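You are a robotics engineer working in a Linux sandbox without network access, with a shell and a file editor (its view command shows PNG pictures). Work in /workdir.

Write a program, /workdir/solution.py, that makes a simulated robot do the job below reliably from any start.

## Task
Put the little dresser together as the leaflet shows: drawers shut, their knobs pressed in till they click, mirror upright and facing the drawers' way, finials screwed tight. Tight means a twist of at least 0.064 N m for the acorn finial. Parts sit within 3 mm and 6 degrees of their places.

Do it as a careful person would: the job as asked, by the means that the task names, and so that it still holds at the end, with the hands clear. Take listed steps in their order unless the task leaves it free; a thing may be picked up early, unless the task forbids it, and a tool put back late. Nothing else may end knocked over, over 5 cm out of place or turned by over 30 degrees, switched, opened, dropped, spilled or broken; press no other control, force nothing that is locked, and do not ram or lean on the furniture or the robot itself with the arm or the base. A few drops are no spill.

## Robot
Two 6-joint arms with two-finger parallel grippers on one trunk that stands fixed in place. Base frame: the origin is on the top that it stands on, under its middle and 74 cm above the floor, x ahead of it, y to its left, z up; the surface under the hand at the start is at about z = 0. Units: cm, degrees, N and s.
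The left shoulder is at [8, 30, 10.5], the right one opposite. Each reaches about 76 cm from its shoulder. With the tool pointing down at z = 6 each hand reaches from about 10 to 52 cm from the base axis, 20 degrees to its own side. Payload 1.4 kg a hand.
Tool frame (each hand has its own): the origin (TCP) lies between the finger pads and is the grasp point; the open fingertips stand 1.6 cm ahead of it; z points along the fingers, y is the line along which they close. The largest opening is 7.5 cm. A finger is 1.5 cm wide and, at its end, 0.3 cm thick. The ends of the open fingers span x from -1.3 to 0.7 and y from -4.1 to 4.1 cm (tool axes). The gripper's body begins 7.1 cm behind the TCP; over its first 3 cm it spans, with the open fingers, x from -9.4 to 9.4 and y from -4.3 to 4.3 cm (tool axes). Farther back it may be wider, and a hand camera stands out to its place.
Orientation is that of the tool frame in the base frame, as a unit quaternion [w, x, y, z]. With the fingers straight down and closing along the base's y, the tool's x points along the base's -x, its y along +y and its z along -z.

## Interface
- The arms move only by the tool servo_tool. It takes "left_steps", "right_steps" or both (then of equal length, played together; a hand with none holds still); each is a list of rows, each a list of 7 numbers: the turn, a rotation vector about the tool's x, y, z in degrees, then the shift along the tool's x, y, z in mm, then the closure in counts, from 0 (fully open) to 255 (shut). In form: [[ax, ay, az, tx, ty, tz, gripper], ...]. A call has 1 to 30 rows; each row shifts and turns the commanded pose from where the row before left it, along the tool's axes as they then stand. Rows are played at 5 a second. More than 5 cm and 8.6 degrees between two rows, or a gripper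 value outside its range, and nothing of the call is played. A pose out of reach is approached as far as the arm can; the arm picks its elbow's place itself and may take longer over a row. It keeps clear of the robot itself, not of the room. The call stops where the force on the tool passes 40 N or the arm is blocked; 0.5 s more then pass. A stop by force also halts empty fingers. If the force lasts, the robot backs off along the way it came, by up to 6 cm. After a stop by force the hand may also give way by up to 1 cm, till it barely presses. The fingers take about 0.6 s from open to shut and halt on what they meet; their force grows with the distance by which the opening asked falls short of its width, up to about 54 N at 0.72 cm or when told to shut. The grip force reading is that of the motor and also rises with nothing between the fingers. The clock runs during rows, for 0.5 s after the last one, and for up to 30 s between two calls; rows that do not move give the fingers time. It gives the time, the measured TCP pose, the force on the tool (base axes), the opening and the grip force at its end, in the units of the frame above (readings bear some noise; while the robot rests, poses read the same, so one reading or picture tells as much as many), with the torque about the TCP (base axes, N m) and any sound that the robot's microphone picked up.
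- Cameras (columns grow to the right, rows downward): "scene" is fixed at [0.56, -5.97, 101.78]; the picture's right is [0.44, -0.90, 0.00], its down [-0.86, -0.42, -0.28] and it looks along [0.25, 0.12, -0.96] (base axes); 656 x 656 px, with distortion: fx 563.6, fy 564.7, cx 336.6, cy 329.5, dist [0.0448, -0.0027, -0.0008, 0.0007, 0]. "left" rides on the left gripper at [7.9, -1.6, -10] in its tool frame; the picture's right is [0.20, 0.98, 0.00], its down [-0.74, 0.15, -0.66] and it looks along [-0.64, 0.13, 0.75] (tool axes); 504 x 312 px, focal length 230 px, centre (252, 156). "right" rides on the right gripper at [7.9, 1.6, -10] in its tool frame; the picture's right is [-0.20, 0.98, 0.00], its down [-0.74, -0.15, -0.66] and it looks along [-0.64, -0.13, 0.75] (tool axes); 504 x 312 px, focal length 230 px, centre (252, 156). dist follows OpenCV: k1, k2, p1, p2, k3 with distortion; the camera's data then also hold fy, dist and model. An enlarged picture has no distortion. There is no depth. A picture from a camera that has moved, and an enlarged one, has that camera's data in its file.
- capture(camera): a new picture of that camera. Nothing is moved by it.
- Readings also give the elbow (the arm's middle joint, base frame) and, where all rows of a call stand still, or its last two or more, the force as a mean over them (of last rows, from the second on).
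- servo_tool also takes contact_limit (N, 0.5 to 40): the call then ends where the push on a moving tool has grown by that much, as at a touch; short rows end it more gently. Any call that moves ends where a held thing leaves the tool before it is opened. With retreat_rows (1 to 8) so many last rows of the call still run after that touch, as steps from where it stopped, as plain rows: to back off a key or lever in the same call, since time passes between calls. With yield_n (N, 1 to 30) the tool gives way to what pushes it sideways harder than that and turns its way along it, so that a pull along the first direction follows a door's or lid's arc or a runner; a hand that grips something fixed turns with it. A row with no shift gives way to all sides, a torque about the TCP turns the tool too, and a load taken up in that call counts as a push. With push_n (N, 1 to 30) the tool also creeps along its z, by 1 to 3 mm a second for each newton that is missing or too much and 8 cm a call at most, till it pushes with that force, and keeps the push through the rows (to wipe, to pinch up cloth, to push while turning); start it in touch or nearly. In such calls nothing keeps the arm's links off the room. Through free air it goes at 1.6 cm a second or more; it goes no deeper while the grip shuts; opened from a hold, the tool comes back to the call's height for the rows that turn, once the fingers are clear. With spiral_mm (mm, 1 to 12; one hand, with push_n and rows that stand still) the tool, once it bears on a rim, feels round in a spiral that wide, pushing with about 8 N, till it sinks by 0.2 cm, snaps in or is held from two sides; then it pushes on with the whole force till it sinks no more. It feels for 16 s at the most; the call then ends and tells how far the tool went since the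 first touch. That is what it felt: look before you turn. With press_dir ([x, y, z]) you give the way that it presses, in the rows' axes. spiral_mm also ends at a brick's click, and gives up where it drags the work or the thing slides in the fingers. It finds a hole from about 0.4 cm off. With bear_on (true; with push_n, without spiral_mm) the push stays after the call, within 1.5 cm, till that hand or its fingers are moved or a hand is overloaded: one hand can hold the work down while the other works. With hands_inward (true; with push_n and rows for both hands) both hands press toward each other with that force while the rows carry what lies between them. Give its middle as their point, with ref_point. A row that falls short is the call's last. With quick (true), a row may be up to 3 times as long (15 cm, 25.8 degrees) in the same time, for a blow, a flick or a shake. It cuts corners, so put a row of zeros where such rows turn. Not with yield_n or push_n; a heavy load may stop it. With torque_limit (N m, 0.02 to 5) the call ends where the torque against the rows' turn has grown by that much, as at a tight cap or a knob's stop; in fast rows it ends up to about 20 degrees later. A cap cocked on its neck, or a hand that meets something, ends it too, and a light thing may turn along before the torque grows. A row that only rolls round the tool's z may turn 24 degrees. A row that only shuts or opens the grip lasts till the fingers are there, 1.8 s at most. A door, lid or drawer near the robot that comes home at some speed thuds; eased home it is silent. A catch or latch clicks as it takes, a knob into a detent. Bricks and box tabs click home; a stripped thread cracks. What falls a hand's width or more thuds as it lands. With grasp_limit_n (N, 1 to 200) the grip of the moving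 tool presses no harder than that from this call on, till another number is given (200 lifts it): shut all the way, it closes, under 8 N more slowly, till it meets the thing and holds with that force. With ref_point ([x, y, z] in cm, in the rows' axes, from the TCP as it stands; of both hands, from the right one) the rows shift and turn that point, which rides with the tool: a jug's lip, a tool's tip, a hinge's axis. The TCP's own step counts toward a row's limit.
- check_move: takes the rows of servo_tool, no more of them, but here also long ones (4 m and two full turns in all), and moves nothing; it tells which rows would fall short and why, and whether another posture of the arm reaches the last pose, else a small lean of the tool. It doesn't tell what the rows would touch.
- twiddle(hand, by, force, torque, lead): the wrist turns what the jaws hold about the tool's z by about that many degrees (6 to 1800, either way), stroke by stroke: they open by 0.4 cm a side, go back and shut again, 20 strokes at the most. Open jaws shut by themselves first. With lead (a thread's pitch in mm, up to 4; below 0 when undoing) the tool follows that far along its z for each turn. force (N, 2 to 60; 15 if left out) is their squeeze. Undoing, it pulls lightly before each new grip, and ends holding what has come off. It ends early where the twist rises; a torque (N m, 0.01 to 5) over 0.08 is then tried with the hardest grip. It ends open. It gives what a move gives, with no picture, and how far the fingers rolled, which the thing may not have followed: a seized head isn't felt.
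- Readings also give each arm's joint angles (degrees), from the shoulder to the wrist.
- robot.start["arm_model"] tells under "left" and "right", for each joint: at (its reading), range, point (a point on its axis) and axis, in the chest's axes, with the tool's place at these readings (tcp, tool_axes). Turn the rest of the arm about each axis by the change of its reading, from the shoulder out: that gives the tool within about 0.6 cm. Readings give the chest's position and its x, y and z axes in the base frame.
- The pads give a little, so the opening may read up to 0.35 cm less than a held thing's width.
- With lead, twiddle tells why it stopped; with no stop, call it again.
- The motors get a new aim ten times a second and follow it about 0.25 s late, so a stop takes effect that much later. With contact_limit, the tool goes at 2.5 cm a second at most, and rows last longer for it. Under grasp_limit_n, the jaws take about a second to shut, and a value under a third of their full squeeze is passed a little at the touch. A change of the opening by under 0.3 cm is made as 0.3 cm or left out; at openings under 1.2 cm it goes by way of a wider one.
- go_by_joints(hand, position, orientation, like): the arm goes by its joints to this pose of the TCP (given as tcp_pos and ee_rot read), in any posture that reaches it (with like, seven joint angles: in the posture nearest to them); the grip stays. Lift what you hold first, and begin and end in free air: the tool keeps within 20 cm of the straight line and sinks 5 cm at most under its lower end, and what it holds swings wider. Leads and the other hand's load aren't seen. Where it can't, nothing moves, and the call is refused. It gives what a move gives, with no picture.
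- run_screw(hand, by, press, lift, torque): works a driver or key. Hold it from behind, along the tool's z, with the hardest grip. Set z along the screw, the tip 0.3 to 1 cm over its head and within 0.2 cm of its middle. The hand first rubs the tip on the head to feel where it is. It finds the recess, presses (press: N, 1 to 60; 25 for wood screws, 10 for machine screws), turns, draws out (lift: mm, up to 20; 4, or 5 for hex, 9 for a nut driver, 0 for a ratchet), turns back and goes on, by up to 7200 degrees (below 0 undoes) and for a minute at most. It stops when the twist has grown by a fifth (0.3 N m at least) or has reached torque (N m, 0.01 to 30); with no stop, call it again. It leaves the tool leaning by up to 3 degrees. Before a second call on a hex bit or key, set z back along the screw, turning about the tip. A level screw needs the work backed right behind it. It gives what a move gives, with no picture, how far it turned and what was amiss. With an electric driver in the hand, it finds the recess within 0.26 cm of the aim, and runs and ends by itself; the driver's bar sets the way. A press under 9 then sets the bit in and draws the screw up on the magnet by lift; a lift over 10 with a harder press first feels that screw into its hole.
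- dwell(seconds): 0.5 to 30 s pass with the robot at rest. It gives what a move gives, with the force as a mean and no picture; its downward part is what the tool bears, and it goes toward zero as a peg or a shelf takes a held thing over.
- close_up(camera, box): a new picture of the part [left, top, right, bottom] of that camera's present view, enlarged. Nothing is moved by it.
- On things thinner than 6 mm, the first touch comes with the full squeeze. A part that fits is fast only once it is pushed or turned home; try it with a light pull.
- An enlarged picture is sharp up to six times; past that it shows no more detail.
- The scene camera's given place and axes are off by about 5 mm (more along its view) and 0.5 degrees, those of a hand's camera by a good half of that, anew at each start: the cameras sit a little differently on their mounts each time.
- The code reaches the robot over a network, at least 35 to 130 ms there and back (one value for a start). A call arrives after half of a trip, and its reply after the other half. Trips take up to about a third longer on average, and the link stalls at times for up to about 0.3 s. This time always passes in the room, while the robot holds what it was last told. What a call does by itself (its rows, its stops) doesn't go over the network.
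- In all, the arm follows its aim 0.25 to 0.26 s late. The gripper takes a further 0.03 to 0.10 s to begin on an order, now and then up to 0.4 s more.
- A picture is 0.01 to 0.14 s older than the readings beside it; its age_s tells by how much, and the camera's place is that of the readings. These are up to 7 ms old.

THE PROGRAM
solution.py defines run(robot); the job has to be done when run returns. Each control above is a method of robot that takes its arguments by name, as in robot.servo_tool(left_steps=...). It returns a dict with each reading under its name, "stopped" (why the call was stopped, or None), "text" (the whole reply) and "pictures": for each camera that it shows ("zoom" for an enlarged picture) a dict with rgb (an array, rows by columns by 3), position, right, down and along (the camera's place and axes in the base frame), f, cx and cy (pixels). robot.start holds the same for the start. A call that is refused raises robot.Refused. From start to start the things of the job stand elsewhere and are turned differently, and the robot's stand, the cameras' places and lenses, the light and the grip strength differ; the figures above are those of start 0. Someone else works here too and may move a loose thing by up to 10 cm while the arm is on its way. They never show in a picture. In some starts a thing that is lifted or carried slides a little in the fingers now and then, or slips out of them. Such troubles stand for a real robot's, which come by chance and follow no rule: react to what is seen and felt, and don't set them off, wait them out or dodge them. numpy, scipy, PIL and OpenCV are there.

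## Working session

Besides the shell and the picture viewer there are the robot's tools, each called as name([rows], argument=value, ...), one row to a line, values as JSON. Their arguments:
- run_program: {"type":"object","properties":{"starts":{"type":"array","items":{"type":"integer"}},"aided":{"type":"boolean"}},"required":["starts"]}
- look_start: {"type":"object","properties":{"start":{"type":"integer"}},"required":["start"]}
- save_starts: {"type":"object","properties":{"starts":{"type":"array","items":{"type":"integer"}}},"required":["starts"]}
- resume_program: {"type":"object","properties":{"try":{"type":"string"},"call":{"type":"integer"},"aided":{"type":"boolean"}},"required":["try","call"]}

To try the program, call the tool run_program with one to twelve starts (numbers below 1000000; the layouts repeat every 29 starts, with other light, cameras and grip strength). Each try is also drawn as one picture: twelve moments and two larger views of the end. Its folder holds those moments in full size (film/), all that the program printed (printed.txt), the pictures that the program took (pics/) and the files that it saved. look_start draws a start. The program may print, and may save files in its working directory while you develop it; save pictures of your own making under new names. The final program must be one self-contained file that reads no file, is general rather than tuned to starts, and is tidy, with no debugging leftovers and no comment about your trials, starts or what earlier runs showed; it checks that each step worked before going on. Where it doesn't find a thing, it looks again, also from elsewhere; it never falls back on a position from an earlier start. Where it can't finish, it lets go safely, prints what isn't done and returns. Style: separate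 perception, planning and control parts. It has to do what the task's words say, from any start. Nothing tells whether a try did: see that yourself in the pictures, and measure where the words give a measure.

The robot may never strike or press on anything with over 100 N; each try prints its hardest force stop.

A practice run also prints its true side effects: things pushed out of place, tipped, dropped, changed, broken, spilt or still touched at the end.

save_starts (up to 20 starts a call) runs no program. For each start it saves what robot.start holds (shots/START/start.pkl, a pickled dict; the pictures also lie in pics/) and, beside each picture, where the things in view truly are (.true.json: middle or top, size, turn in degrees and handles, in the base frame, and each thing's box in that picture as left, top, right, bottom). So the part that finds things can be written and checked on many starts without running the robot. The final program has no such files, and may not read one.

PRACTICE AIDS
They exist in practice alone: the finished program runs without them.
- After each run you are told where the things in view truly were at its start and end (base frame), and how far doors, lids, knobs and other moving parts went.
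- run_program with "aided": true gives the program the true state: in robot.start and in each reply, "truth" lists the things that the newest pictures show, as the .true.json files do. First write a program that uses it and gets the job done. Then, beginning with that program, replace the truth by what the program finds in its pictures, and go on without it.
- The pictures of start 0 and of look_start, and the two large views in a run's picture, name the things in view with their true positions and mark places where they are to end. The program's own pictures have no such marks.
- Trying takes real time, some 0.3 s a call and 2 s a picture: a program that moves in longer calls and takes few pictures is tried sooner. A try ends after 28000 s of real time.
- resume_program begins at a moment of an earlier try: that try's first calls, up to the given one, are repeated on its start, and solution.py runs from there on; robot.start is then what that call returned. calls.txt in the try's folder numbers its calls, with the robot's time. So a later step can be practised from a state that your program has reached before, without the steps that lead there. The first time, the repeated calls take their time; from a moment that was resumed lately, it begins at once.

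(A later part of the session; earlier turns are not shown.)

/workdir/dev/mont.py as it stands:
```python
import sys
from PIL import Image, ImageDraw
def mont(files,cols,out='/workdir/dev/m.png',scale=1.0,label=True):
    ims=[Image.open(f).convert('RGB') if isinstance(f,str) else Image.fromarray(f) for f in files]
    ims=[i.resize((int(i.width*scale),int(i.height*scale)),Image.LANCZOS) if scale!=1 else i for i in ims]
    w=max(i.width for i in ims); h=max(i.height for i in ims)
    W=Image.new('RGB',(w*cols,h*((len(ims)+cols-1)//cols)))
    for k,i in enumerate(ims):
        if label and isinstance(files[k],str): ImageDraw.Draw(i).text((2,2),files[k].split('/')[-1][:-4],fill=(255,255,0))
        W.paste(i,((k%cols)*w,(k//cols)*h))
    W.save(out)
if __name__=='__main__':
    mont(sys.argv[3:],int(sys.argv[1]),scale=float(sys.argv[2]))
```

```bash
cd /workdir/dev; cat y1.py y4.py; cat build.py; cat harness.py; cat lib.py | head -40
```

```text
_sw=Planner.sweep
def sw(self,part):
    t=time.time(); r=_sw(self,part); log('SWEEP',part.middle,r and (r[0].side,r[1][:,:3,3].round(1).tolist(),r[0].reach(r[1]).round().tolist()),'%.1fs'%(time.time()-t),show=True); return r
Planner.sweep=sw
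_f3=Hand.follow
def f3(self,way,pace=1.0,free=True):
    q=np.vstack([way]); DEV['q3']=min(DEV.get('q3',0),q[:,2].min()); return _f3(self,way,pace,free)
Hand.follow=f3
_ch=Job.clear_hands
def ch(self):
    log('q3min %.0f'%DEV.pop('q3',0),show=True); _ch(self)
Job.clear_hands=ch
import sys,glob,base64,zlib,re
# usage: build.py final | [last=STEP] [resume=runs/X/state_name_call.pkl] [extra.py ...]
t=''.join(open(f).read() for f in sorted(glob.glob('/workdir/src/*.py')))
if 'final' not in sys.argv:
    t+=open('/workdir/dev/harness.py').read()
    for a in sys.argv[1:]:
        if a.startswith('last='): t+='\nLAST=%r\n'%a[5:]
        elif a.startswith('first='): t+='\nFIRST=%r\n'%a[6:]
        elif a.startswith('resume='):
            f=glob.glob(a[7:]+'*')[0]; c=int(re.findall(r'(\d+)\.pkl',f)[0]); print(f,'call',c)
            t+='\nRESUME=%r\nRESUME_CALL=%d\n'%(base64.b64encode(zlib.compress(open(f,'rb').read())).decode(),c)
        else: t+='\n'+open(a).read()
open('/workdir/solution.py','w').write(t.rstrip('\n')+'\n'); compile(t,'solution.py','exec')


# ---------------------------------------------------------------- development harness
import json, sys, pickle, io, base64, time, traceback, zlib
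np.set_printoptions(precision=2, suppress=True, linewidth=200)
KINDS = {k.name: k for k in (BOARD, CHEST, DRAWER, KNOB, RAIL, POST, MIRROR, FINIAL)}
DEV = dict(calls=0, pics=0, t=0.0, n=0, log=open('log.txt', 'w') if 'OFFLINE' not in globals() else None, cpu=time.process_time())
CLASSES = {c.__name__: c for c in list(globals().values()) if isinstance(c, type) and c.__module__ == Job.__module__}

def log(*a, show=False):
    s = '[%d %.0fs] ' % (DEV['calls'], DEV['t']) + ' '.join(str(x) for x in a)
    if DEV['log']: DEV['log'].write(s + '\n'); DEV['log'].flush()
    if show or DEV.get('verbose'): print(s)

def dumps(obj, job):
    ids = {id(job.link.robot): ('robot',), id(job.bench.start): ('start',)}
    for n, k in KINDS.items(): ids[id(k)] = ('kind', n); ids[id(k.shape)] = ('shape', n)
    for n, c in CLASSES.items(): ids[id(c)] = ('class', n)
    for h in job.link.hands: ids[id(h.node.shape)] = ('fingers', h.gap)
    class P(pickle.Pickler):
        def persistent_id(self, o): return ids.get(id(o))
    f = io.BytesIO(); P(f).dump(obj); return f.getvalue()

def loads(data, robot, start):
    class U(pickle.Unpickler):
        def persistent_load(self, p):
            return {'robot': lambda: robot, 'start': lambda: start, 'kind': lambda: KINDS[p[1]], 'shape': lambda: KINDS[p[1]].shape,
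                    'class': lambda: CLASSES[p[1]], 'fingers': lambda: finger_shape(p[1])}[p[0]]()
    return U(io.BytesIO(data)).load()

View.__getstate__ = lambda self: {k: v for k, v in self.__dict__.items() if k not in ('rgb', 'looks')}
View.__copy__ = lambda self: (lambda v: (v.__dict__.update(self.__dict__), v)[1])(View.__new__(View))
def around(cls, name):
    def deco(f):
        old = getattr(cls, name); setattr(cls, name, lambda self, *a, **k: f(old, self, *a, **k))
    return deco

@around(View, '__init__')
def _(old, self, picture, *a, **k):
    old(self, picture, *a, **k); self.meta = {k: v for k, v in picture.items() if k != 'rgb'}

@around(Link, 'call')
def _(old, self, name, **k):
    r = old(self, name, **k); DEV['calls'] += 1; DEV['t'] = r.get('t', DEV['t'])
    if name in ('capture', 'close_up'):
        DEV['pics'] += 1; key = k['camera'] if name == 'capture' else 'zoom'
        r['pictures'][key]['file'] = '%03d_%s' % (DEV['calls'], key)
        cv2.imwrite('p%s.png' % r['pictures'][key]['file'], np.ascontiguousarray(r['pictures'][key]['rgb'][..., ::-1]), [cv2.IMWRITE_PNG_COMPRESSION, 1])
    else:
        DEV['reply'] = r
        extra = [l for l in str(r.get('text', '')).split('\n') if not l.startswith(('left_', 'right_', 't:', 'chest '))]
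        extra = [l for l in extra if l.strip() and 'joints allow a turn' not in l and 'stops so far' not in l]
        if extra or r.get('stopped'): log('REPLY', extra, r.get('stopped'), [a for a in r if not a.startswith(('left', 'right', 'chest')) and a not in ('t', 'text', 'stopped', 'pictures')])
    if r.get('truth'):
        if DEV['log']:
            with open('truth.txt', 'a') as f: f.write(json.dumps([DEV['calls'], DEV['t'], [[t['name'], t['centre'], t.get('yaw'), t.get('tilt')] for t in r['truth']]]) + '\n')
        DEV['truth'] = r['truth']; now = [(t['centre'], t['tilt']) for t in r['truth'] if 'arched' in t['name']]
        if now and now != DEV.get('mirror') and now[0][0][2] > 18.3 and now[0][0][2] < 19: log('TRUE mirror', now)
        DEV['mirror'] = now or DEV.get('mirror')
    return r

@around(Bench, 'measure')
def _(old, self, views, subjects=(), *a):
    job = DEV['job']
    if DEV['log'] and DEV.get('dump', True):
        DEV['n'] += 1; open('m%04d.pkl' % DEV['calls'], 'wb').write(dumps((job, views, list(subjects)), job))
    before = [n.pose for n in list(subjects) + [h.node for h in self.link.hands]]; t = time.process_time()
    r = old(self, views, subjects, *a); fit = self.last_fit
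    log('  measure', len(views), ' '.join('%s ev %.2f/%d mv %.2f/%.1f' % (p.name, *fit.evidence(p), *distance(b, p.pose)) + ('' if p in r else ' ABSENT') for p, b in zip(subjects, before)),
        'hands', ' '.join('%.2f/%.1f' % distance(b, h.pose) for b, h in zip(before[-2:], self.link.hands)), 'cpu %.1f' % (time.process_time() - t))
    return r

@around(Hand, 'aims')
def _(old, self, postures):
    slack = self.kinematics.slack(np.atleast_2d(postures))
    if slack.min() < 2.5: log('  near limit', self.side, np.atleast_2d(postures)[slack.argmin()].round(1))
    return old(self, postures)

@around(Hand, 'aim_anew')
def _(old, self, command):
    b = self.push
    try: old(self, command)
    finally: log('  AIM ANEW', self.side, b, '->', self.push)

@around(Hand, 'glide')
def _(old, self, *tools, **k):
    q = self.posture; old(self, *tools, **k); goal = self.kinematics.solve(tools[-1])
    log('  glide', self.side, 'want', goal - q, 'left', goal - self.posture, 'err', tools[-1][:3, 3] - self.pose[:3, 3])

@around(Hand, 'press')
def _(old, self, tool, force, point, *a, **k):
    local = apply(inverse(self.pose), point); old(self, tool, force, point, *a, **k)
    log('  press', self.side, force.round(1), a, 'moved', apply(self.pose, local) - point, 'turned', np.degrees(rotvec(self.pose @ inverse(tool))).round(1))

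@around(Hand, 'set_gap')
def _(old, self, gap, force=None):
    old(self, gap, force); log('  gap', self.side, gap, force, '->', self.gap, DEV['reply'].get(self.side + '_grasp_force'))

@around(Worker, 'travel')
def _(old, self, hand, goal, *a, **k):
    t = time.process_time(); old(self, hand, goal, *a, **k)
    log(' travel', hand.side, 'to', hand.pose[:3, 3], 'q', goal.round(0), 'left', goal - hand.posture, 'cpu %.1f' % (time.process_time() - t))

@around(Worker, 'take')
def _(old, self, part, choice, *a, **k):
    tool = choice.start @ choice.grip.tool
    log('take', part.name, choice.hand.side, 'z', tool[:3, 2], 'x', tool[:3, 0], 'depth', apply(inverse(choice.grip.tool), choice.grip.point)[2].round(2), 'score %.2f' % choice.score)
    return old(self, part, choice, *a, **k)

@around(Worker, 'check')
def _(old, self, seat, *a, **k):
    try: return old(self, seat, *a, **k)
    finally: log(' check', seat.part.name, 'in %.2f tip %.2f' % (seat.depth - seat.short(), seat.depth - seat.short(seat.tip)), 'aside', seat.base.pose[:3, :3].T @ seat.aside(), 'turn', np.degrees(difference(seat.pose(), seat.part.pose)[3:]).round(1))

def run(robot):
    if globals().get('RESUME'):
        job, first, DEV['t'], start = loads(zlib.decompress(base64.b64decode(RESUME)), robot, None)
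        job.bench.start = {k: dict(v, rgb=np.zeros(v['shape'], np.uint8)) for k, v in start.items()}
        DEV['calls'] = RESUME_CALL
    else:
        job, first = Job(robot), 0
    DEV['job'] = job
    job.__dict__.setdefault('dropped', []); job.__dict__.setdefault('shutting', {}); job.__dict__.setdefault('seat', None); job.__dict__.setdefault('clicked', [])
    job.planner.__dict__.setdefault('failures', [])
    if globals().get('FIRST'): first = [n.replace(' ', '') for n, _ in job.steps()].index(FIRST)
    start = {k: dict({a: b for a, b in v.items() if a != 'rgb'}, shape=v['rgb'].shape) for k, v in job.bench.start.items()}
    for k, v in job.bench.start.items(): v['file'] = '000_' + k
    wall = time.time()
    for index, (name, step) in list(enumerate(job.steps()))[first:]:
        if DEV['log']: open('state_%s_%d.pkl' % (name.replace(' ', ''), DEV['calls']), 'wb').write(dumps((job, index, DEV['t'], start), job))
        log('==', name)
        try: job.attempt(name, step) if hasattr(job, 'attempt') else step()
        except Exception as e:
            log('FAILED', name, repr(e), show=True); log(traceback.format_exc(), show=not isinstance(e, Trouble)); break
        if name.replace(' ', '') == globals().get('LAST'):
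            if DEV['log']: open('state_end_%d.pkl' % DEV['calls'], 'wb').write(dumps((job, index + 1, DEV['t'], start), job))
            break
    log('end pics', DEV['pics'], 'cpu %.0f' % (time.process_time() - DEV['cpu']), 'wall %.0f' % (time.time() - wall), show=True)

@around(Bench, 'orient')
def _(old, self, part, views):
    b = part.pose; r = old(self, part, views); log(' orient', part.name, '%.2f' % r, part.middle, part.pose[:3, 2], 'was', b[:3, 2]); return r

@around(Bench, 'find')
def _(old, self, part, views, *a, **k):
    t = time.process_time(); r = old(self, part, views, *a, **k); log(' find', part.name, r, '%.2f' % self.last_score, part.middle, 'cpu %.1f' % (time.process_time() - t)); return r

def print(*a, _print=print, **k):
    s = ' '.join(str(x) for x in a)
    if sys.exc_info()[1] is not None and not s.startswith('['):
        tb = traceback.extract_tb(sys.exc_info()[2])
        log('TROUBLE', s, '<', ' '.join(f.name for f in tb if f.name not in ('_', '<lambda>', 'attempt')))
        if not isinstance(sys.exc_info()[1], Trouble): log(traceback.format_exc())
        s = '[%d] %s' % (DEV['calls'], s[:110])
    _print(s, **k)

@around(Bench, 'missing')
def _(old, self, parts):
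    shares, ev = [], Fit.evidence
    def spy(fit, node=None):
        r = ev(fit, node)
        if len(fit.free) == 1 and fit.free[0] in parts and node is None: shares.append('%s %.2f/%d' % (fit.free[0].name[:3], *r))
        return r
    Fit.evidence = spy; t = time.process_time()
    try: r = old(self, parts)
    finally: Fit.evidence = ev
    log(' review', ' '.join(shares), 'MISSING' if r else '', [p.name for p in r], 'cpu %.1f' % (time.process_time() - t)); return r

@around(Worker, 'stroke')
def _(old, self, hand, finial, swing, squeeze):
    r = old(self, hand, finial, swing, squeeze); log(' stroke', len(swing), squeeze, r and round(r, 3), 'short %.2f' % (finial.local[2, 3] - 14.45)); return r

@around(Job, 'mirror_lean')
def _(old, self):
    r = old(self); log(' lean %.1f' % r, [(t['centre'], t['tilt']) for t in DEV.get('truth') or [] if 'arched' in t['name']]); return r
import sys,pickle,json,time,os,glob
sys.path.insert(0,'/workdir/dev')
for _f in sorted(glob.glob('/workdir/src/*.py')): exec(compile(open(_f).read(),_f,'exec'))
OFFLINE=True
exec(compile(open('/workdir/dev/harness.py').read(),'/workdir/dev/harness.py','exec'))
from mont import mont
np.set_printoptions(precision=2,suppress=True,linewidth=200)
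def campose(p):
    R=Rotation.from_matrix(np.c_[p['right'],p['down'],p['along']]).as_matrix(); return pose(p['position'],R)
def draw(view,nodes,scene,up=1,im=None):
    im=cv2.resize(view.rgb,None,fx=up,fy=up,interpolation=cv2.INTER_CUBIC) if im is None else im
    for n in nodes:
        o=Outline(view,n,scene,spacing=6/up,most=3000)
        if len(o.points)==0: continue
        for u in o.in_picture()[0]:
            x,y=np.round((u+0.5)*up-0.5).astype(int); im[y,x]=(255,255,0) if im[y,x].mean()<150 else (255,0,0)
    return im
MAKE={'little teal chest':'chest','little drawer':'drawer','scalloped rail':'rail','mirror post':'post','arched mirror':'mirror','brass drawer knob':'knob','acorn finial':'finial','dresser project board':'board'}
def truepose(t):
    k=MAKE[t['name']]; c=np.array(t['centre'],float); F=flat(*c,t['yaw'])
    if k=='board': return F@shift(z=-1.4)
    if k=='chest': return F@shift(z=-4.3)
    if k=='drawer': return F@turn(EX,-1.8)@shift(y=-4.3)
    if k=='rail': return F@shift(z=-1.75)
    if k=='post': return F@shift(-0.5,0,-7.75)
    if k=='mirror': return F@shift(z=-7.2)
    if k=='knob': return F@turn(EX,-90)@shift(z=0.7)
    if k=='finial': return F@turn(EX,t['tilt'])@shift(z=-1.7)
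def things(start):
    out=[]
    for c in ('scene','left','right'):
        for t in json.load(open(f'/workdir/shots/{start}/pics/000_{c}.true.json'))['things']:
            if t['name'] in MAKE and not any(t['centre']==o['centre'] and t['name']==o['name'] for o in out): out.append(t)
    return out
def why(room,q):
    arm,gr,fi,tools=room.body.spheres(np.atleast_2d(q),room.gap)
    for nm,s in (('arm',arm[:,4:]),('gripper',gr),('fingers',fi)):
        g=[round(float(box_gaps(s,[o])[0]),1) for o in room.obstacles]; print(nm,g,'other',bead_gaps(s,room.others).round(1),'self',bead_gaps(s,arm[:,:10]).round(1))
from PIL import Image
def load_measure(run,call):
```

```bash
cd /workdir; cat src/35_bench.py src/40_plan.py
```

```text
class Part(Node):
    """A thing on the bench. It is unknown, lies loose, or rides with its holder, a hand or the dresser."""

    def __init__(self, kind):
        super().__init__(kind.name, shape=kind.shape)
        self.kind, self.known, self.play, self.pivot = kind, False, None, np.eye(4)

    @property
    def middle(self):
        return apply(self.pose, self.shape.middle)

    @property
    def corners(self):
        return apply(self.pose, self.shape.corners)

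    def surroundings(self, room):
        """The corners of a box round it, with some room to spare."""
        corners = self.corners
        return np.array(list(itertools.product(*zip(corners.min(0) - room, corners.max(0) + room))))

    def angle_to(self, frame):
        return angle_between(self.pose[:3, 2], frame[:3, 2]) if self.kind.turned else distance(self.pose, frame)[1]

    def lay(self, frame):
        """Notes that it lies loose at about this pose."""
        self.parent, self.local, self.known, self.play = None, frame.copy(), True, None
        self.loosen()

    def ride(self, parent, frame, play, pivot=np.eye(4)):
        """Notes that it sits in or on something, with some play (cm, degrees) about a frame given in its own."""
        self.parent, self.known, self.play, self.pivot = parent, True, play, pivot
        self.place(frame)
        self.loosen()

    def loosen(self, scale=1.0):
        """Allows for the ways in which it can lie otherwise than thought."""
        if self.play:
            self.doubt(*(scale * np.array(spread) for spread in self.play), self.pose @ self.pivot)
        elif self.kind.turned:
            along = unit(self.pose[:3, 2] * (1, 1, 0) + (1e-3, 0, 0))
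            self.doubt((0.3 * scale, 0.3 * scale, 0.12), (0, 4 * scale, 5 * scale),
                       pose(self.middle, np.c_[along, np.cross(EZ, along), EZ]))
        else:
            self.doubt((0.25 * scale, 0.25 * scale, 0.01), (0.05, 0.05, 1.2 * scale), pose(self.middle))


class Bench:
    """What is known of the board and the parts, and the looking that keeps it up to date."""

    def __init__(self, link):
        self.link, self.start = link, link.robot.start['pictures']
        self.overhead = Node('scene camera', camera_pose(self.start['scene']))
        self.board, self.chest = Part(BOARD), Part(CHEST)
        self.kit = [Part(kind) for kind, *_ in KIT]
        self.drawers, self.knobs, (self.rail,), self.posts, (self.mirror,) = (
            [part for part in self.kit if part.kind is kind] for kind in (DRAWER, KNOB, RAIL, POST, MIRROR))
        self.finials = [Part(FINIAL), Part(FINIAL)]
        self.parts = [self.board, self.chest] + self.kit + self.finials

    def known(self):
        return [part for part in self.parts if part.known]

    def loose(self):
        """The known parts that lie about or in their holders."""
        return [part for part in self.known()[1:] if part.parent in (None, self.board)]

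    def scene(self):
        return self.known() + [hand.node for hand in self.link.hands]

    def support(self, points):
        """Height of the board or the table under points."""
        local = apply(inverse(self.board.pose), points)
        return BOARD_TOP * ((np.abs(local[..., 0]) < 36) & (np.abs(local[..., 1]) < 15))

    def resting(self, part):
        """The pose in which a part comes to lie when it is let go where it is."""
        frame = part.pose
        if part.kind.turned:
            attitude = min(part.kind.attitudes, key=lambda other: abs(other[2, 2] - frame[2, 2]))
            yaw = np.degrees(np.arctan2(frame[0, 2], -frame[1, 2]))
        else:
            attitude = max(part.kind.attitudes, key=lambda other: other[2, :3] @ frame[2, :3])
            yaw = yaw_of(frame[:3, :3] @ attitude[:3, :3].T)
        return flat(*part.middle[:2], self.support(part.middle), yaw) @ attitude

    def holders(self, part):
        """The pose and the play in each holder that suits a part and has no other in it."""
        homes = [(self.board.pose @ home, play) for kind, home, *play in KIT if kind is part.kind]
        return [(frame, play) for frame, play in homes
                if all(distance(other.pose, frame)[0] > 2 for other in self.known() if other is not part)]

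    def lodge(self, part):
        """Tells whether a loose part lies in a holder, and if so notes that."""
        for frame, play in self.holders(part):
            if norm((apply(frame, part.shape.middle) - part.middle)[:2]) < 1.6 and part.angle_to(frame) < 20:
                part.ride(self.board, frame, play)
                return True
        return False

    def view(self, hand=None, box=None, picture=None):
        """A picture from a hand or, with none, from the scene camera."""
        picture = picture or self.link.picture(hand.side if hand else 'scene', box)
        screens = [other.spheres()[0] + (0, 0, 0, 0.4) for other in self.link.hands if other is not hand]
        return View(picture, hand.camera if hand else self.overhead, np.vstack(screens))

    def close_view(self, hand, points, least=130):
        """An enlarged picture round some points, or None if they are not in the camera's field."""
        wide = View(self.start[hand.side if hand else 'scene'], hand.camera if hand else self.overhead)
        pixels, depths = wide.project(np.asarray(points))
        pixels = pixels[(depths > 3) & wide.inside(pixels, -30)]
        if not len(pixels):
            return None
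        size = wide.size * np.clip(max((np.ptp(pixels, axis=0) + 30) / wide.size), least / wide.size[0], 1)
        corner = np.clip((pixels.min(0) + pixels.max(0) - size) / 2, 0, wide.size - size)
        return self.view(hand, np.r_[corner, corner + size])

    def overhead_views(self):
        """Enlarged pictures of both halves of the board from the scene camera."""
        halves = [apply(self.board.pose, list(itertools.product(xs, (-22, 18), (0, 10)))) for xs in ((-42, 2), (-2, 42))]
        return [self.close_view(None, points) for points in halves]

    def all_views(self):
        return [self.view(hand) for hand in self.link.hands] + self.overhead_views()

    def fitted(self, part, views, doubt):
        """Fits one part alone to some views, and returns the fit."""
        part.loosen(doubt)
        fit, pairs = Fit([part], self.scene()), [(view, part) for view in views if self._may_show(view, part)]
        fit.hunt(pairs)
        fit.refine(pairs)
        return fit

    def follow_load(self, hand):
        """Looks whether a hand's load has slid down in the fingers, and if so notes how it sits now. Returns how far it slid."""
        part, views, results = hand.load, [self.view(hand)], []
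        held, down = part.pose, unit(hand.pose[:3, 1] * hand.pose[2, 1] - EZ)
        for slide in np.arange(0, 3.3, 0.4):
            part.place(pose(slide * down) @ held)
            share, count = self.fitted(part, views, 1.5).evidence()
            results.append((share * (count >= 20) - 0.1 * (slide > 0), part.pose))
            if results[0][0] > 0.65:
                break
        share, frame = max(results, key=lambda result: result[0])
        slid = apply(frame @ inverse(held), hand.pose[:3, 3]) - hand.pose[:3, 3]
        if share < 0.48 or norm(slid) < 0.45:
            frame, slid = held, np.zeros(3)
        part.ride(hand.node, frame, part.play, inverse(frame) @ hand.pose)
        return norm(slid)

    def follow_board(self):
        """Looks from above whether the board has been pushed. If so, what lies on it is taken to have gone along."""
        board, before, corners = self.board, self.board.pose, self.board.corners
        lying = [part for part in self.loose() if part.parent is None and self.support(part.middle)]
        fit = self.fitted(board, self.overhead_views(), 5)
        if fit.evidence()[0] < 0.5 or np.abs(board.corners - corners).max() < 0.7:
            return fit.undo()
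        for part in lying:
            part.lay(board.pose @ inverse(before) @ part.pose)

    def measure(self, views, subjects=(), least=0.33):
        """Fits the cameras' carriers and the subjects to some views.

        Returns the subjects that were recognised, by at least some share of their outline."""
        hands = [hand for hand in self.link.hands if any(view.camera is hand.camera for view in views)]
        carriers = [hand.node for hand in hands] + [self.overhead] * any(view.camera is self.overhead for view in views)
        parts = list(subjects) + [part for part in (self.board, self.chest) if part.known and part not in subjects]
        widened = False
        while True:
            pairs = [(view, part) for view in views for part in parts if self._may_show(view, part)]
            fit = Fit(carriers + [part for part in subjects if part in parts], self.scene())
            for carrier in carriers:
                fit.hunt([(view, part) for view, part in pairs if carrier in view.camera.chain()
                          and carrier not in part.chain()], [carrier])
            for part in fit.free[len(carriers):]:
                fit.hunt([(view, shown) for view, shown in pairs if part in shown.chain()], [part])
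            fit.refine(pairs)
            evidence = {part: fit.evidence(part) for part in parts}
            absent = [part for part, (share, count) in evidence.items() if count and share < (least if part in subjects else 0.33)]
            faint = [part for part, (_, count) in evidence.items() if part in subjects and 0 < count < 20]
            if not absent + faint:
                break
            fit.undo()
            if widened or not absent:
                parts = [part for part in parts if part not in absent + faint]
            else:
                widened = True
                for hand in hands:
                    hand.distrust()
        for hand in hands:
            hand.learn(fit.cov_of(hand.node))
        self.last_fit = fit
        return [part for part in subjects if part in parts and evidence[part][1]]

    def missing(self, parts):
        """Those of some parts that new pictures from all cameras should show where they were, but do not."""
        views, missed = self.all_views(), []
        self.measure(views)
        for part in parts:
            fit = self.fitted(part, views, 1.5)
            share, count = fit.evidence()
            fit.undo()
            if count >= 15 and share < 0.42:
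                missed.append(part)
        return missed

    @staticmethod
    def _may_show(view, part):
        pixel, depth = view.project(part.middle)
        return depth > -part.shape.radius and (depth < 2 * part.shape.radius
                                               or view.inside(pixel, -1.5 * part.shape.radius * view.focal[0] / depth))

    def calibrate(self, hand, view):
        """Finds how a hand's camera sits on its mount, from the edges of the fingers."""
        size, view.size = view.size, np.minimum(view.size, (view.size[0], 225))
        fit = Fit([hand.camera], [hand.node])
        fit.hunt([(view, hand.node)])
        fit.refine([(view, hand.node)])
        view.size = size
        if fit.evidence()[0] < 0.35:
            fit.undo()

    def find_board(self):
        """Finds the board with the kit in its holders, and the hands' true places beside it, in the first pictures."""
        solids = list(BOARD.shape.solids)
        for kind, home, *_ in KIT:
            solids += [Solid(*np.split(apply(home, solid.corners), 2), solid.material) for solid in kind.shape.solids]
        views = [self.view(hand, picture=self.start[hand.side]) for hand in self.link.hands]
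        overhead = self.view(picture=self.start['scene'])
        for hand, view in zip(self.link.hands, views):
            self.calibrate(hand, view)
        maps = [ColourMap(view, [hand.node for hand in self.link.hands]) for view in [overhead] + views]
        spots = np.stack(np.meshgrid(np.arange(24, 41, 0.8), np.arange(-8, 13, 0.8), 0), -1).reshape(-1, 3)
        guesses = likely_poses(maps, Shape(solids), CORK, [turn(EZ, yaw) for yaw in range(-104, -75, 2)], spots, 45, 1)
        if not guesses:
            raise Trouble('the board was not found')
        self.board.lay(guesses[0][1])
        for part, (_, home, cm, degrees) in zip(self.kit, KIT):
            part.ride(self.board, self.board.pose @ home, (cm, degrees))
        for finial in self.finials:
            finial.place(self.board.pose @ shift(25, -8, BOARD_TOP))
        self.board.loosen(3)
        self.overhead.doubt(0.3, 0.3)
        fit = Fit([self.board, self.overhead], self.scene())
        pairs = [(overhead, part) for part in self.known()]
        fit.hunt(pairs, [self.board])
        fit.refine(pairs)
        self.overhead.doubt(0.1, 0.1)
        for view in views:
            self.measure([view], [part for part in self.kit if part.shape.radius > 4])
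        return [overhead] + views

    def find(self, part, views, centre, radius, shunned=()):
        """Searches some views for a part that lies loose within a radius of a point, but not at some shunned points."""
        kind, part.known, was = part.kind, False, (part.parent, part.local)
        maps = [ColourMap(view, self.scene()) for view in views]
        step = float(np.clip(kind.shape.radius / 8, 0.35, 1.0))
        spots = np.stack(np.meshgrid(*[np.arange(-radius, radius, step)] * 2, 0), -1).reshape(-1, 3)
        spots = spots[np.linalg.norm(spots, axis=1) < radius] + (centre[0], centre[1], 0)
        for point in [*shunned, *(other.middle for other in self.known() if other.kind is kind)]:
            spots = spots[np.linalg.norm((spots - point)[:, :2], axis=1) > 2.0]
        spots[:, 2] = self.support(spots)
        height = apply(kind.attitudes[0], kind.shape.middle)[2] * EZ
        votes = [m.vote(spots + height, kind.colour) for m in maps]
        if kind is not MIRROR:
            spots = spots[np.max([chance * usable for chance, usable in votes], 0) > 0.4]
        attitudes, best = kind.headings(30 if kind.turned else 10), (0.58 if kind.turned else 0.42, None)
        for colours, frame in likely_poses(maps, kind.shape, kind.colour, attitudes, spots, 9 if kind.turned else 16):
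            part.lay(frame)
            share, count = self.fitted(part, views, 2.5).evidence()
            if count >= 10 and share + 0.15 * min(colours - 0.4, 0.4) > best[0]:
                best = share + 0.15 * min(colours - 0.4, 0.4), part.pose
        if best[1] is None:
            part.known, (part.parent, part.local) = False, was
        else:
            part.lay(best[1])
        self.last_score = best[0]
        return part.known

    def orient(self, part, views):
        """Tries a loose turned part in every attitude about its head, and keeps the one that explains the most edges.

        At the board's edge it may also lean with its head on the board. Returns the share of its outline that was found."""
        eye, head = views[-1].camera.pose[:3, 3], apply(part.pose, part.kind.head)
        pairs, results = [(view, part) for view in views], []
< truncated lines 287-399 >
...))
        bend = bend - np.arctan2((pitch - elbow)[0], (pitch - elbow)[2])
        return wrap(np.degrees(np.stack([azimuth, lean, bend, slope - lean - bend, -np.arcsin(np.clip(row_y[..., 2], -1, 1)),
                                         np.arctan2(row_y[..., 0], row_y[..., 1])], -1)))

    def nearest(self, tools, offset=0.0):
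        """Postures within the joint limits for some tool poses. Where need be, the tool leans to keep its place."""
        tools = np.array(tools)
        for _ in range(4):
            wanted = self.solve(tools)
            joints = np.clip(wanted, self.limits[:, 0] + offset + 1.5, self.limits[:, 1] + offset - 1.5)
            if not (np.abs(joints - wanted) > 0.1).any():
                break
            tools[:, :3, :3] = self.forward(joints)[:, :3, :3]
        return joints

    def slack(self, joints):
        """Degrees left to the nearest joint limit, or till the wrist comes over the arm's base; below zero if impossible."""
        upper, fore, drop = np.diff(self.points[1:5], axis=0)
        slopes = np.radians(np.cumsum(joints[..., 1:4], -1))
        out = self.points[1, 0] - self.points[0, 0] + sum(link[0] * np.cos(slopes[..., i]) + link[2] * np.sin(slopes[..., i])
                                                          for i, link in enumerate((upper, fore, drop)))
        room = np.minimum(np.minimum(joints - self.limits[:, 0], self.limits[:, 1] - joints).min(-1), 3 * (out - 4))
        return np.where(np.isnan(room), -99.0, room)


def beads(start, end, count, radius):
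    return np.c_[np.linspace(start, end, count), np.full(count, radius)]


def finger_beads(gap):
    """Spheres that fill both fingers, in the tool's frame."""
    rows = []
    for z, back, count, thick in ((1.45, -0.7, 4, 0.32), (0.9, -1.25, 4, 0.42), (0.3, -1.85, 5, 0.52), (-0.4, -2.5, 5, 0.64),
                                  (-1.2, -3.2, 5, 0.85), (-2.1, -4.1, 5, 1.2), (-3.2, -5.3, 5, 1.7), (-4.7, -8.2, 6, 2.3)):
        for side in (-1, 1):
            y = side * (gap + thick) / 2
            rows.append(beads((0.65 - thick / 2, y, z), (back + thick / 3, y, z), count, thick / 2))
    return np.vstack(rows)


def gripper_beads(gap, camera_y):
    """Spheres that fill the gripper's body and its camera, in the tool's frame."""
    width = max(3.1, gap / 2 + 1.4)
    return np.vstack([beads((-0.5, y, -6.6), (-8.3, y, -6.6), 5, 1.45) for y in np.linspace(-width, width, 5)]
                     + [beads((-4.4, 0, -10), (-4.4, 0, -13), 2, 3.6), beads((-8.4, 0, -9.5), (-8.4, 0, -9.5), 1, 2.2),
                        beads((0, 0.3 * camera_y, -11.5), (6.5, camera_y, -11.2), 5, 1.1),
                        beads((8.7, 1.1 * camera_y, -10.9), (8.7, 1.1 * camera_y, -10.9), 1, 2.1)])


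def moved_beads(frames, spheres):
    """Spheres (m by 4) carried by frames (n by 4 by 4), as n by m by 4."""
    result = np.empty((len(frames), len(spheres), 4))
    result[..., :3] = spheres[:, :3] @ frames[:, :3, :3].transpose(0, 2, 1) + frames[:, None, :3, 3]
    result[..., 3] = spheres[:, 3]
    return result


def bead_gaps(a, b):
    """Least gap between two sets of spheres, for each of n postures."""
    squares = np.sum(a[..., :3] ** 2, -1)[..., :, None] + np.sum(b[..., :3] ** 2, -1)[..., None, :]
    apart = np.sqrt(np.maximum(squares - 2 * a[..., :3] @ np.swapaxes(b[..., :3], -1, -2), 0))
    return ((apart - b[..., None, :, 3]).min(-1) - a[..., 3]).min(-1)


def box_gaps(spheres, obstacles, horizon=2.5):
    """Least gap between spheres (n by m by 4) and the obstacles, each a pose with boxes (k by low, high by 3)."""
    centres, radii = np.ascontiguousarray(spheres[..., :3].reshape(-1, 3).T), spheres[..., 3].ravel()
    gaps, reach = np.full(len(radii), horizon), radii + horizon
    for frame, boxes in obstacles:
        local = frame[:3, :3].T @ centres - (frame[:3, 3] @ frame[:3, :3])[:, None]
        low, high = boxes[:, 0].T[..., None], boxes[:, 1].T[..., None]
        near = np.flatnonzero(np.maximum(low.min(1) - local, local - high.max(1)).max(0) < reach)
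        if len(near):
            beyond = np.maximum(low - local[:, None, near], local[:, None, near] - high)
            apart = np.sqrt(np.sum(np.maximum(beyond, 0) ** 2, 0)) + np.minimum(beyond.max(0), 0)
            gaps[near] = np.minimum(gaps[near], apart.min(0) - radii[near])
    return gaps.reshape(spheres.shape[:2]).min(1, initial=horizon)


class Body:
    """The room that one arm takes up. The robot, in keeping clear of itself, takes each link to be thicker by some growth."""

    def __init__(self, kinematics, camera_y):
        self.kinematics, self.camera_y = kinematics, camera_y
        base, shoulder, elbow, pitch, wrist = kinematics.points[:5]
        self.parts = [(0, np.vstack([beads(base - 4 * EZ, base - EZ, 2, 3.9), beads(shoulder - 2 * EY, shoulder + 2 * EY, 2, 3.9)]), 0.0),
                      (1, beads(shoulder + 5 * EZ, elbow - 4 * EZ, 6, 3.7), 0.0),
                      (2, np.vstack([beads(elbow, elbow, 1, 5.2), beads(elbow + (2.3, -3.4, 5.4), elbow + (2.3, 3.4, 5.4), 3, 5.0)]), 0.2),
                      (2, beads(elbow + (8, 0, 6), pitch, 6, 3.8), 0.6),
                      (3, np.vstack([beads(wrist + 4.5 * EX, wrist + 7.3 * EX, 2, 3.8), beads(wrist, pitch + (4, 0, -2), 2, 3.8)]), -0.4)]
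        self.growth = np.vstack([np.tile((0, 0, 0, growth), (len(spheres), 1)) for _, spheres, growth in self.parts])

    def spheres(self, joints, gap):
        """Spheres of the arm, of the gripper's body and of the fingers, and the tool's poses."""
        links = self.kinematics.links(joints)
        tools = links[:, 5] @ self.kinematics.tool
        arm = np.concatenate([moved_beads(links[:, link], spheres) for link, spheres, _ in self.parts], 1)
        return arm, moved_beads(tools, gripper_beads(gap, self.camera_y)), moved_beads(tools, finger_beads(gap)), tools

    def guarded(self, readings, gap):
        """The spheres that the robot guards at some readings; those of the hand come last."""
        arm, gripper, fingers, _ = self.spheres(readings, gap)
        return np.concatenate([arm + self.growth, gripper, fingers[:, ::2]], 1)


class Room:
    """What one arm has to keep clear of, for a given opening and load.

    The robot guards itself by its readings, which lie offsets from the truth; guarded are the spheres that it sees.
    It also minds the commanded posture, which is another one where the fingertips are to press with a force."""

    def __init__(self, body, obstacles, others, gap, load, touchable, offsets, guarded):
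        self.body, self.obstacles, self.others, self.gap, self.load = body, obstacles, others, gap, load
        self.touchable, self.offsets, self.guarded, self.force = touchable, offsets, guarded, None

    def clearance(self, joints):
        """Least gap for each posture. The arm and the gripper's body are asked for more than fingers and load."""
        joints = np.atleast_2d(joints)
        readings = joints - self.offsets.at(self.body.kinematics.forward(joints))
        slack = self.body.kinematics.slack(readings)
        result = np.minimum(slack, -1.0)
        valid = slack >= 0
        if valid.any():
            arm, gripper, fingers, tools = self.body.spheres(joints[valid], self.gap)
            if self.load is not None:
                fingers = np.concatenate([fingers, moved_beads(tools, self.load)], 1)
            hand, bulk = np.concatenate([gripper, fingers[:, ::3]], 1), np.concatenate([arm[:, 4:], gripper], 1)
            result[valid] = np.min([box_gaps(bulk, self.obstacles + self.touchable) - 0.3, box_gaps(fingers, self.obstacles),
                                    bead_gaps(hand, arm[:, :10]) + 0.3,
                                    bead_gaps(np.concatenate([arm, hand], 1), self.others) - 0.3], 0)
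            valid &= result > 0
        if valid.any():
            read = readings[valid]
            result[valid] = np.minimum(result[valid], self._guard(read))
            if self.force is not None:
                result[valid] = np.minimum(result[valid], self._guard(read + self.body.kinematics.bending(read, self.force, FINGERTIP)))
        return result

    def _guard(self, readings):
        """The clearance that is left before the robot cuts a move short for its own sake."""
        spheres = self.body.guarded(readings, self.gap)
        hand = spheres[:, len(self.body.growth):]
        own = np.minimum(bead_gaps(hand, spheres[:, :10]), box_gaps(hand, [(np.eye(4), FEET)]))
        return np.min([1.7 * (bead_gaps(spheres, self.guarded) - 0.6), 1.5 * (box_gaps(spheres, [(np.eye(4), MAST)]) + 0.4),
                       3 * (own - 1.0)], 0)

    def roughly(self, joints):
        """A quick upper limit to the clearance, from the far corners of the gripper alone."""
        corners = np.array([(0, 0, 1.3, 0.3), (8.7, self.body.camera_y, -10.9, 2.0), (-8.3, 0, -6.6, 1.4), (-4.4, 0, -19, 3.5)])
        spheres = moved_beads(self.body.kinematics.forward(joints), corners)
        return np.minimum(box_gaps(spheres, self.obstacles), bead_gaps(spheres, self.others[::2]))

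    def between(self, a, b, step=1.2):
        """Postures on the straight way through joint space, about a step (cm) apart."""
        count = int(np.abs(b - a) @ [0.8, 0.8, 0.6, 0.5, 0.35, 0.2] / step / 1.4) + 2
        return np.linspace(a, b, count)

    def passable(self, a, b, margin):
        postures = self.between(a, b)
        return all(len(part) == 0 or self.clearance(part).min() >= margin for part in (postures[3::6], postures))

    def path(self, start, goal, margin):
        """Postures that lead from start to goal by straight moves with a margin all round, or None."""
        lines = []
        for end in (start, goal):
            way_out = self.way_out(end, margin)
            if way_out is None:
                return None
            lines.append([end] + list(self._line(end, np.linspace(0, 1, int(norm(way_out) + 1.99))[1:, None] * way_out)))
        middle = self._search(lines[0][-1], lines[1][-1], margin - 0.05)
        return None if middle is None else lines[0][:-1] + middle + lines[1][-2::-1]

    def _line(self, joints, shifts):
        kinematics = self.body.kinematics
        tools = np.tile(kinematics.forward(joints), (len(shifts), 1, 1))
        tools[:, :3, 3] += shifts
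        return kinematics.nearest(tools, self.offsets.at(tools))

    def way_out(self, joints, margin, least=0.0, sideways=True):
        """A short straight shift of the tool from a tight place to one with the margin, or None."""
        here = self.clearance(joints)[0]
        if here >= margin and not least:
            return np.zeros(3)
        back = -self.body.kinematics.forward(joints)[:3, 2]
        directions = [back, EZ, unit(back + EZ)] + [unit(EZ * up + flat(0, 0, 0, a)[:3, 0]) for up in (1, 0) for a in range(0, 360, 45)]
        lengths, best = np.arange(0.5, 9, 0.5), (np.inf, None)
        for index, direction in enumerate(directions):
            if index == 3 and (best[0] < 8 or not sideways):
                break
            gaps = self.clearance(self._line(joints, lengths[:, None] * direction))
            free = (gaps >= margin) & (lengths >= least)
            if free.any():
                end = int(np.argmax(free))
                cost = np.sum(np.maximum(margin - gaps[:end], 0)) + 30 * max(0, min(here, 0.5) - gaps[:end + 1].min())
                if cost < best[0]:
                    best = cost, direction * lengths[end]
        return best[1]

    def retreat(self, joints, least):
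        """The shift that draws the fingers off a thing, backward or upward."""
        backs = (self.way_out(joints, margin, least, False) for margin in (1.6, 0.8, 0.1))
        return next((back for back in backs if back is not None), -4 * self.body.kinematics.forward(joints)[:3, 2])

    def _search(self, start, goal, margin):
        if self.passable(start, goal, margin):
            return [start, goal]
        detours = [[self._line(end, [rise * EZ])[0] for end in (start, goal)] for rise in (4, 8, 12, 17)]
        detours += [[end + share * np.array([0, -14, -12, -10, 0, 0]) for end in (start, goal)] for share in (0.5, 1.0)]
        for first, second in detours + list(itertools.product(*zip(*detours[1::2]))):
            way = [start, first, second, goal]
            if self.clearance([first, second]).min() >= margin and all(self.passable(a, b, margin) for a, b in zip(way, way[1:])):
                return self._shortened(way, margin)
        random = np.random.default_rng(0)
        low = np.minimum(start, goal) - [25, 30, 30, 35, 25, 30]
        high = np.maximum(start, goal) + [25, 15, 15, 10, 25, 30]
        trees = [[[start]], [[goal]]]
        for count in range(300):
            grown, other = trees[count % 2], trees[1 - count % 2]
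            aim = random.uniform(low, high)
            branch = min(grown, key=lambda way: norm(way[-1] - aim))
            postures = self.between(branch[-1], aim)[1:]
            blocked = np.flatnonzero(self.clearance(postures) < margin + 0.1)
            reached = blocked[0] - 2 if len(blocked) else len(postures) - 1
            if reached < 0:
                continue
            grown.append(branch + [postures[reached]])
            partner = min(other, key=lambda way: norm(way[-1] - postures[reached]))
            if self.passable(postures[reached], partner[-1], margin):
                way = grown[-1] + partner[::-1]
                return self._shortened(way[::-1] if count % 2 else way, margin)
        return None

    def _shortened(self, way, margin):
        result, index = [way[0]], 0
        while index < len(way) - 1:
            index = next(k for k in range(len(way) - 1, index, -1) if k == index + 1 or self.passable(way[index], way[k], margin))
            result.append(way[index])
        return result


def paced(kinematics, way, pace):
    """Postures, one for each row, along a way through joint space; they slow down at its corners and its ends."""
    steps = np.diff(way, axis=0)
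    ways = unit(steps)
    corners = [0] + [i + 1 for i in range(len(steps) - 1) if ways[i] @ ways[i + 1] < 0.85] + [len(steps)]
    rows = []
    for first, last in zip(corners, corners[1:]):
        dense = np.vstack([way[first]] + [np.linspace(way[i], way[i + 1], 4)[1:] for i in range(first, last)])
        tools = kinematics.forward(dense)
        cosines = (np.einsum('nab,nab->n', tools[1:, :3, :3], tools[:-1, :3, :3]) - 1) / 2
        lengths = np.max([np.linalg.norm(np.diff(tools[:, :3, 3], axis=0), axis=1) / 3.2,
                          np.degrees(np.arccos(np.clip(cosines, -1, 1))) / 6.0, np.abs(np.diff(dense, axis=0)).max(1) / 6.0], 0)
        total = np.r_[0, np.cumsum(lengths + 1e-9)]
        times = np.linspace(0, 1, int(total[-1] / pace) + 3)[1:]
        marks = total[-1] * (0.3 * times + 0.7 * times ** 2 * (3 - 2 * times))
        rows += list(np.column_stack([np.interp(marks, total, column) for column in dense.T]))
    return np.array(rows)
```

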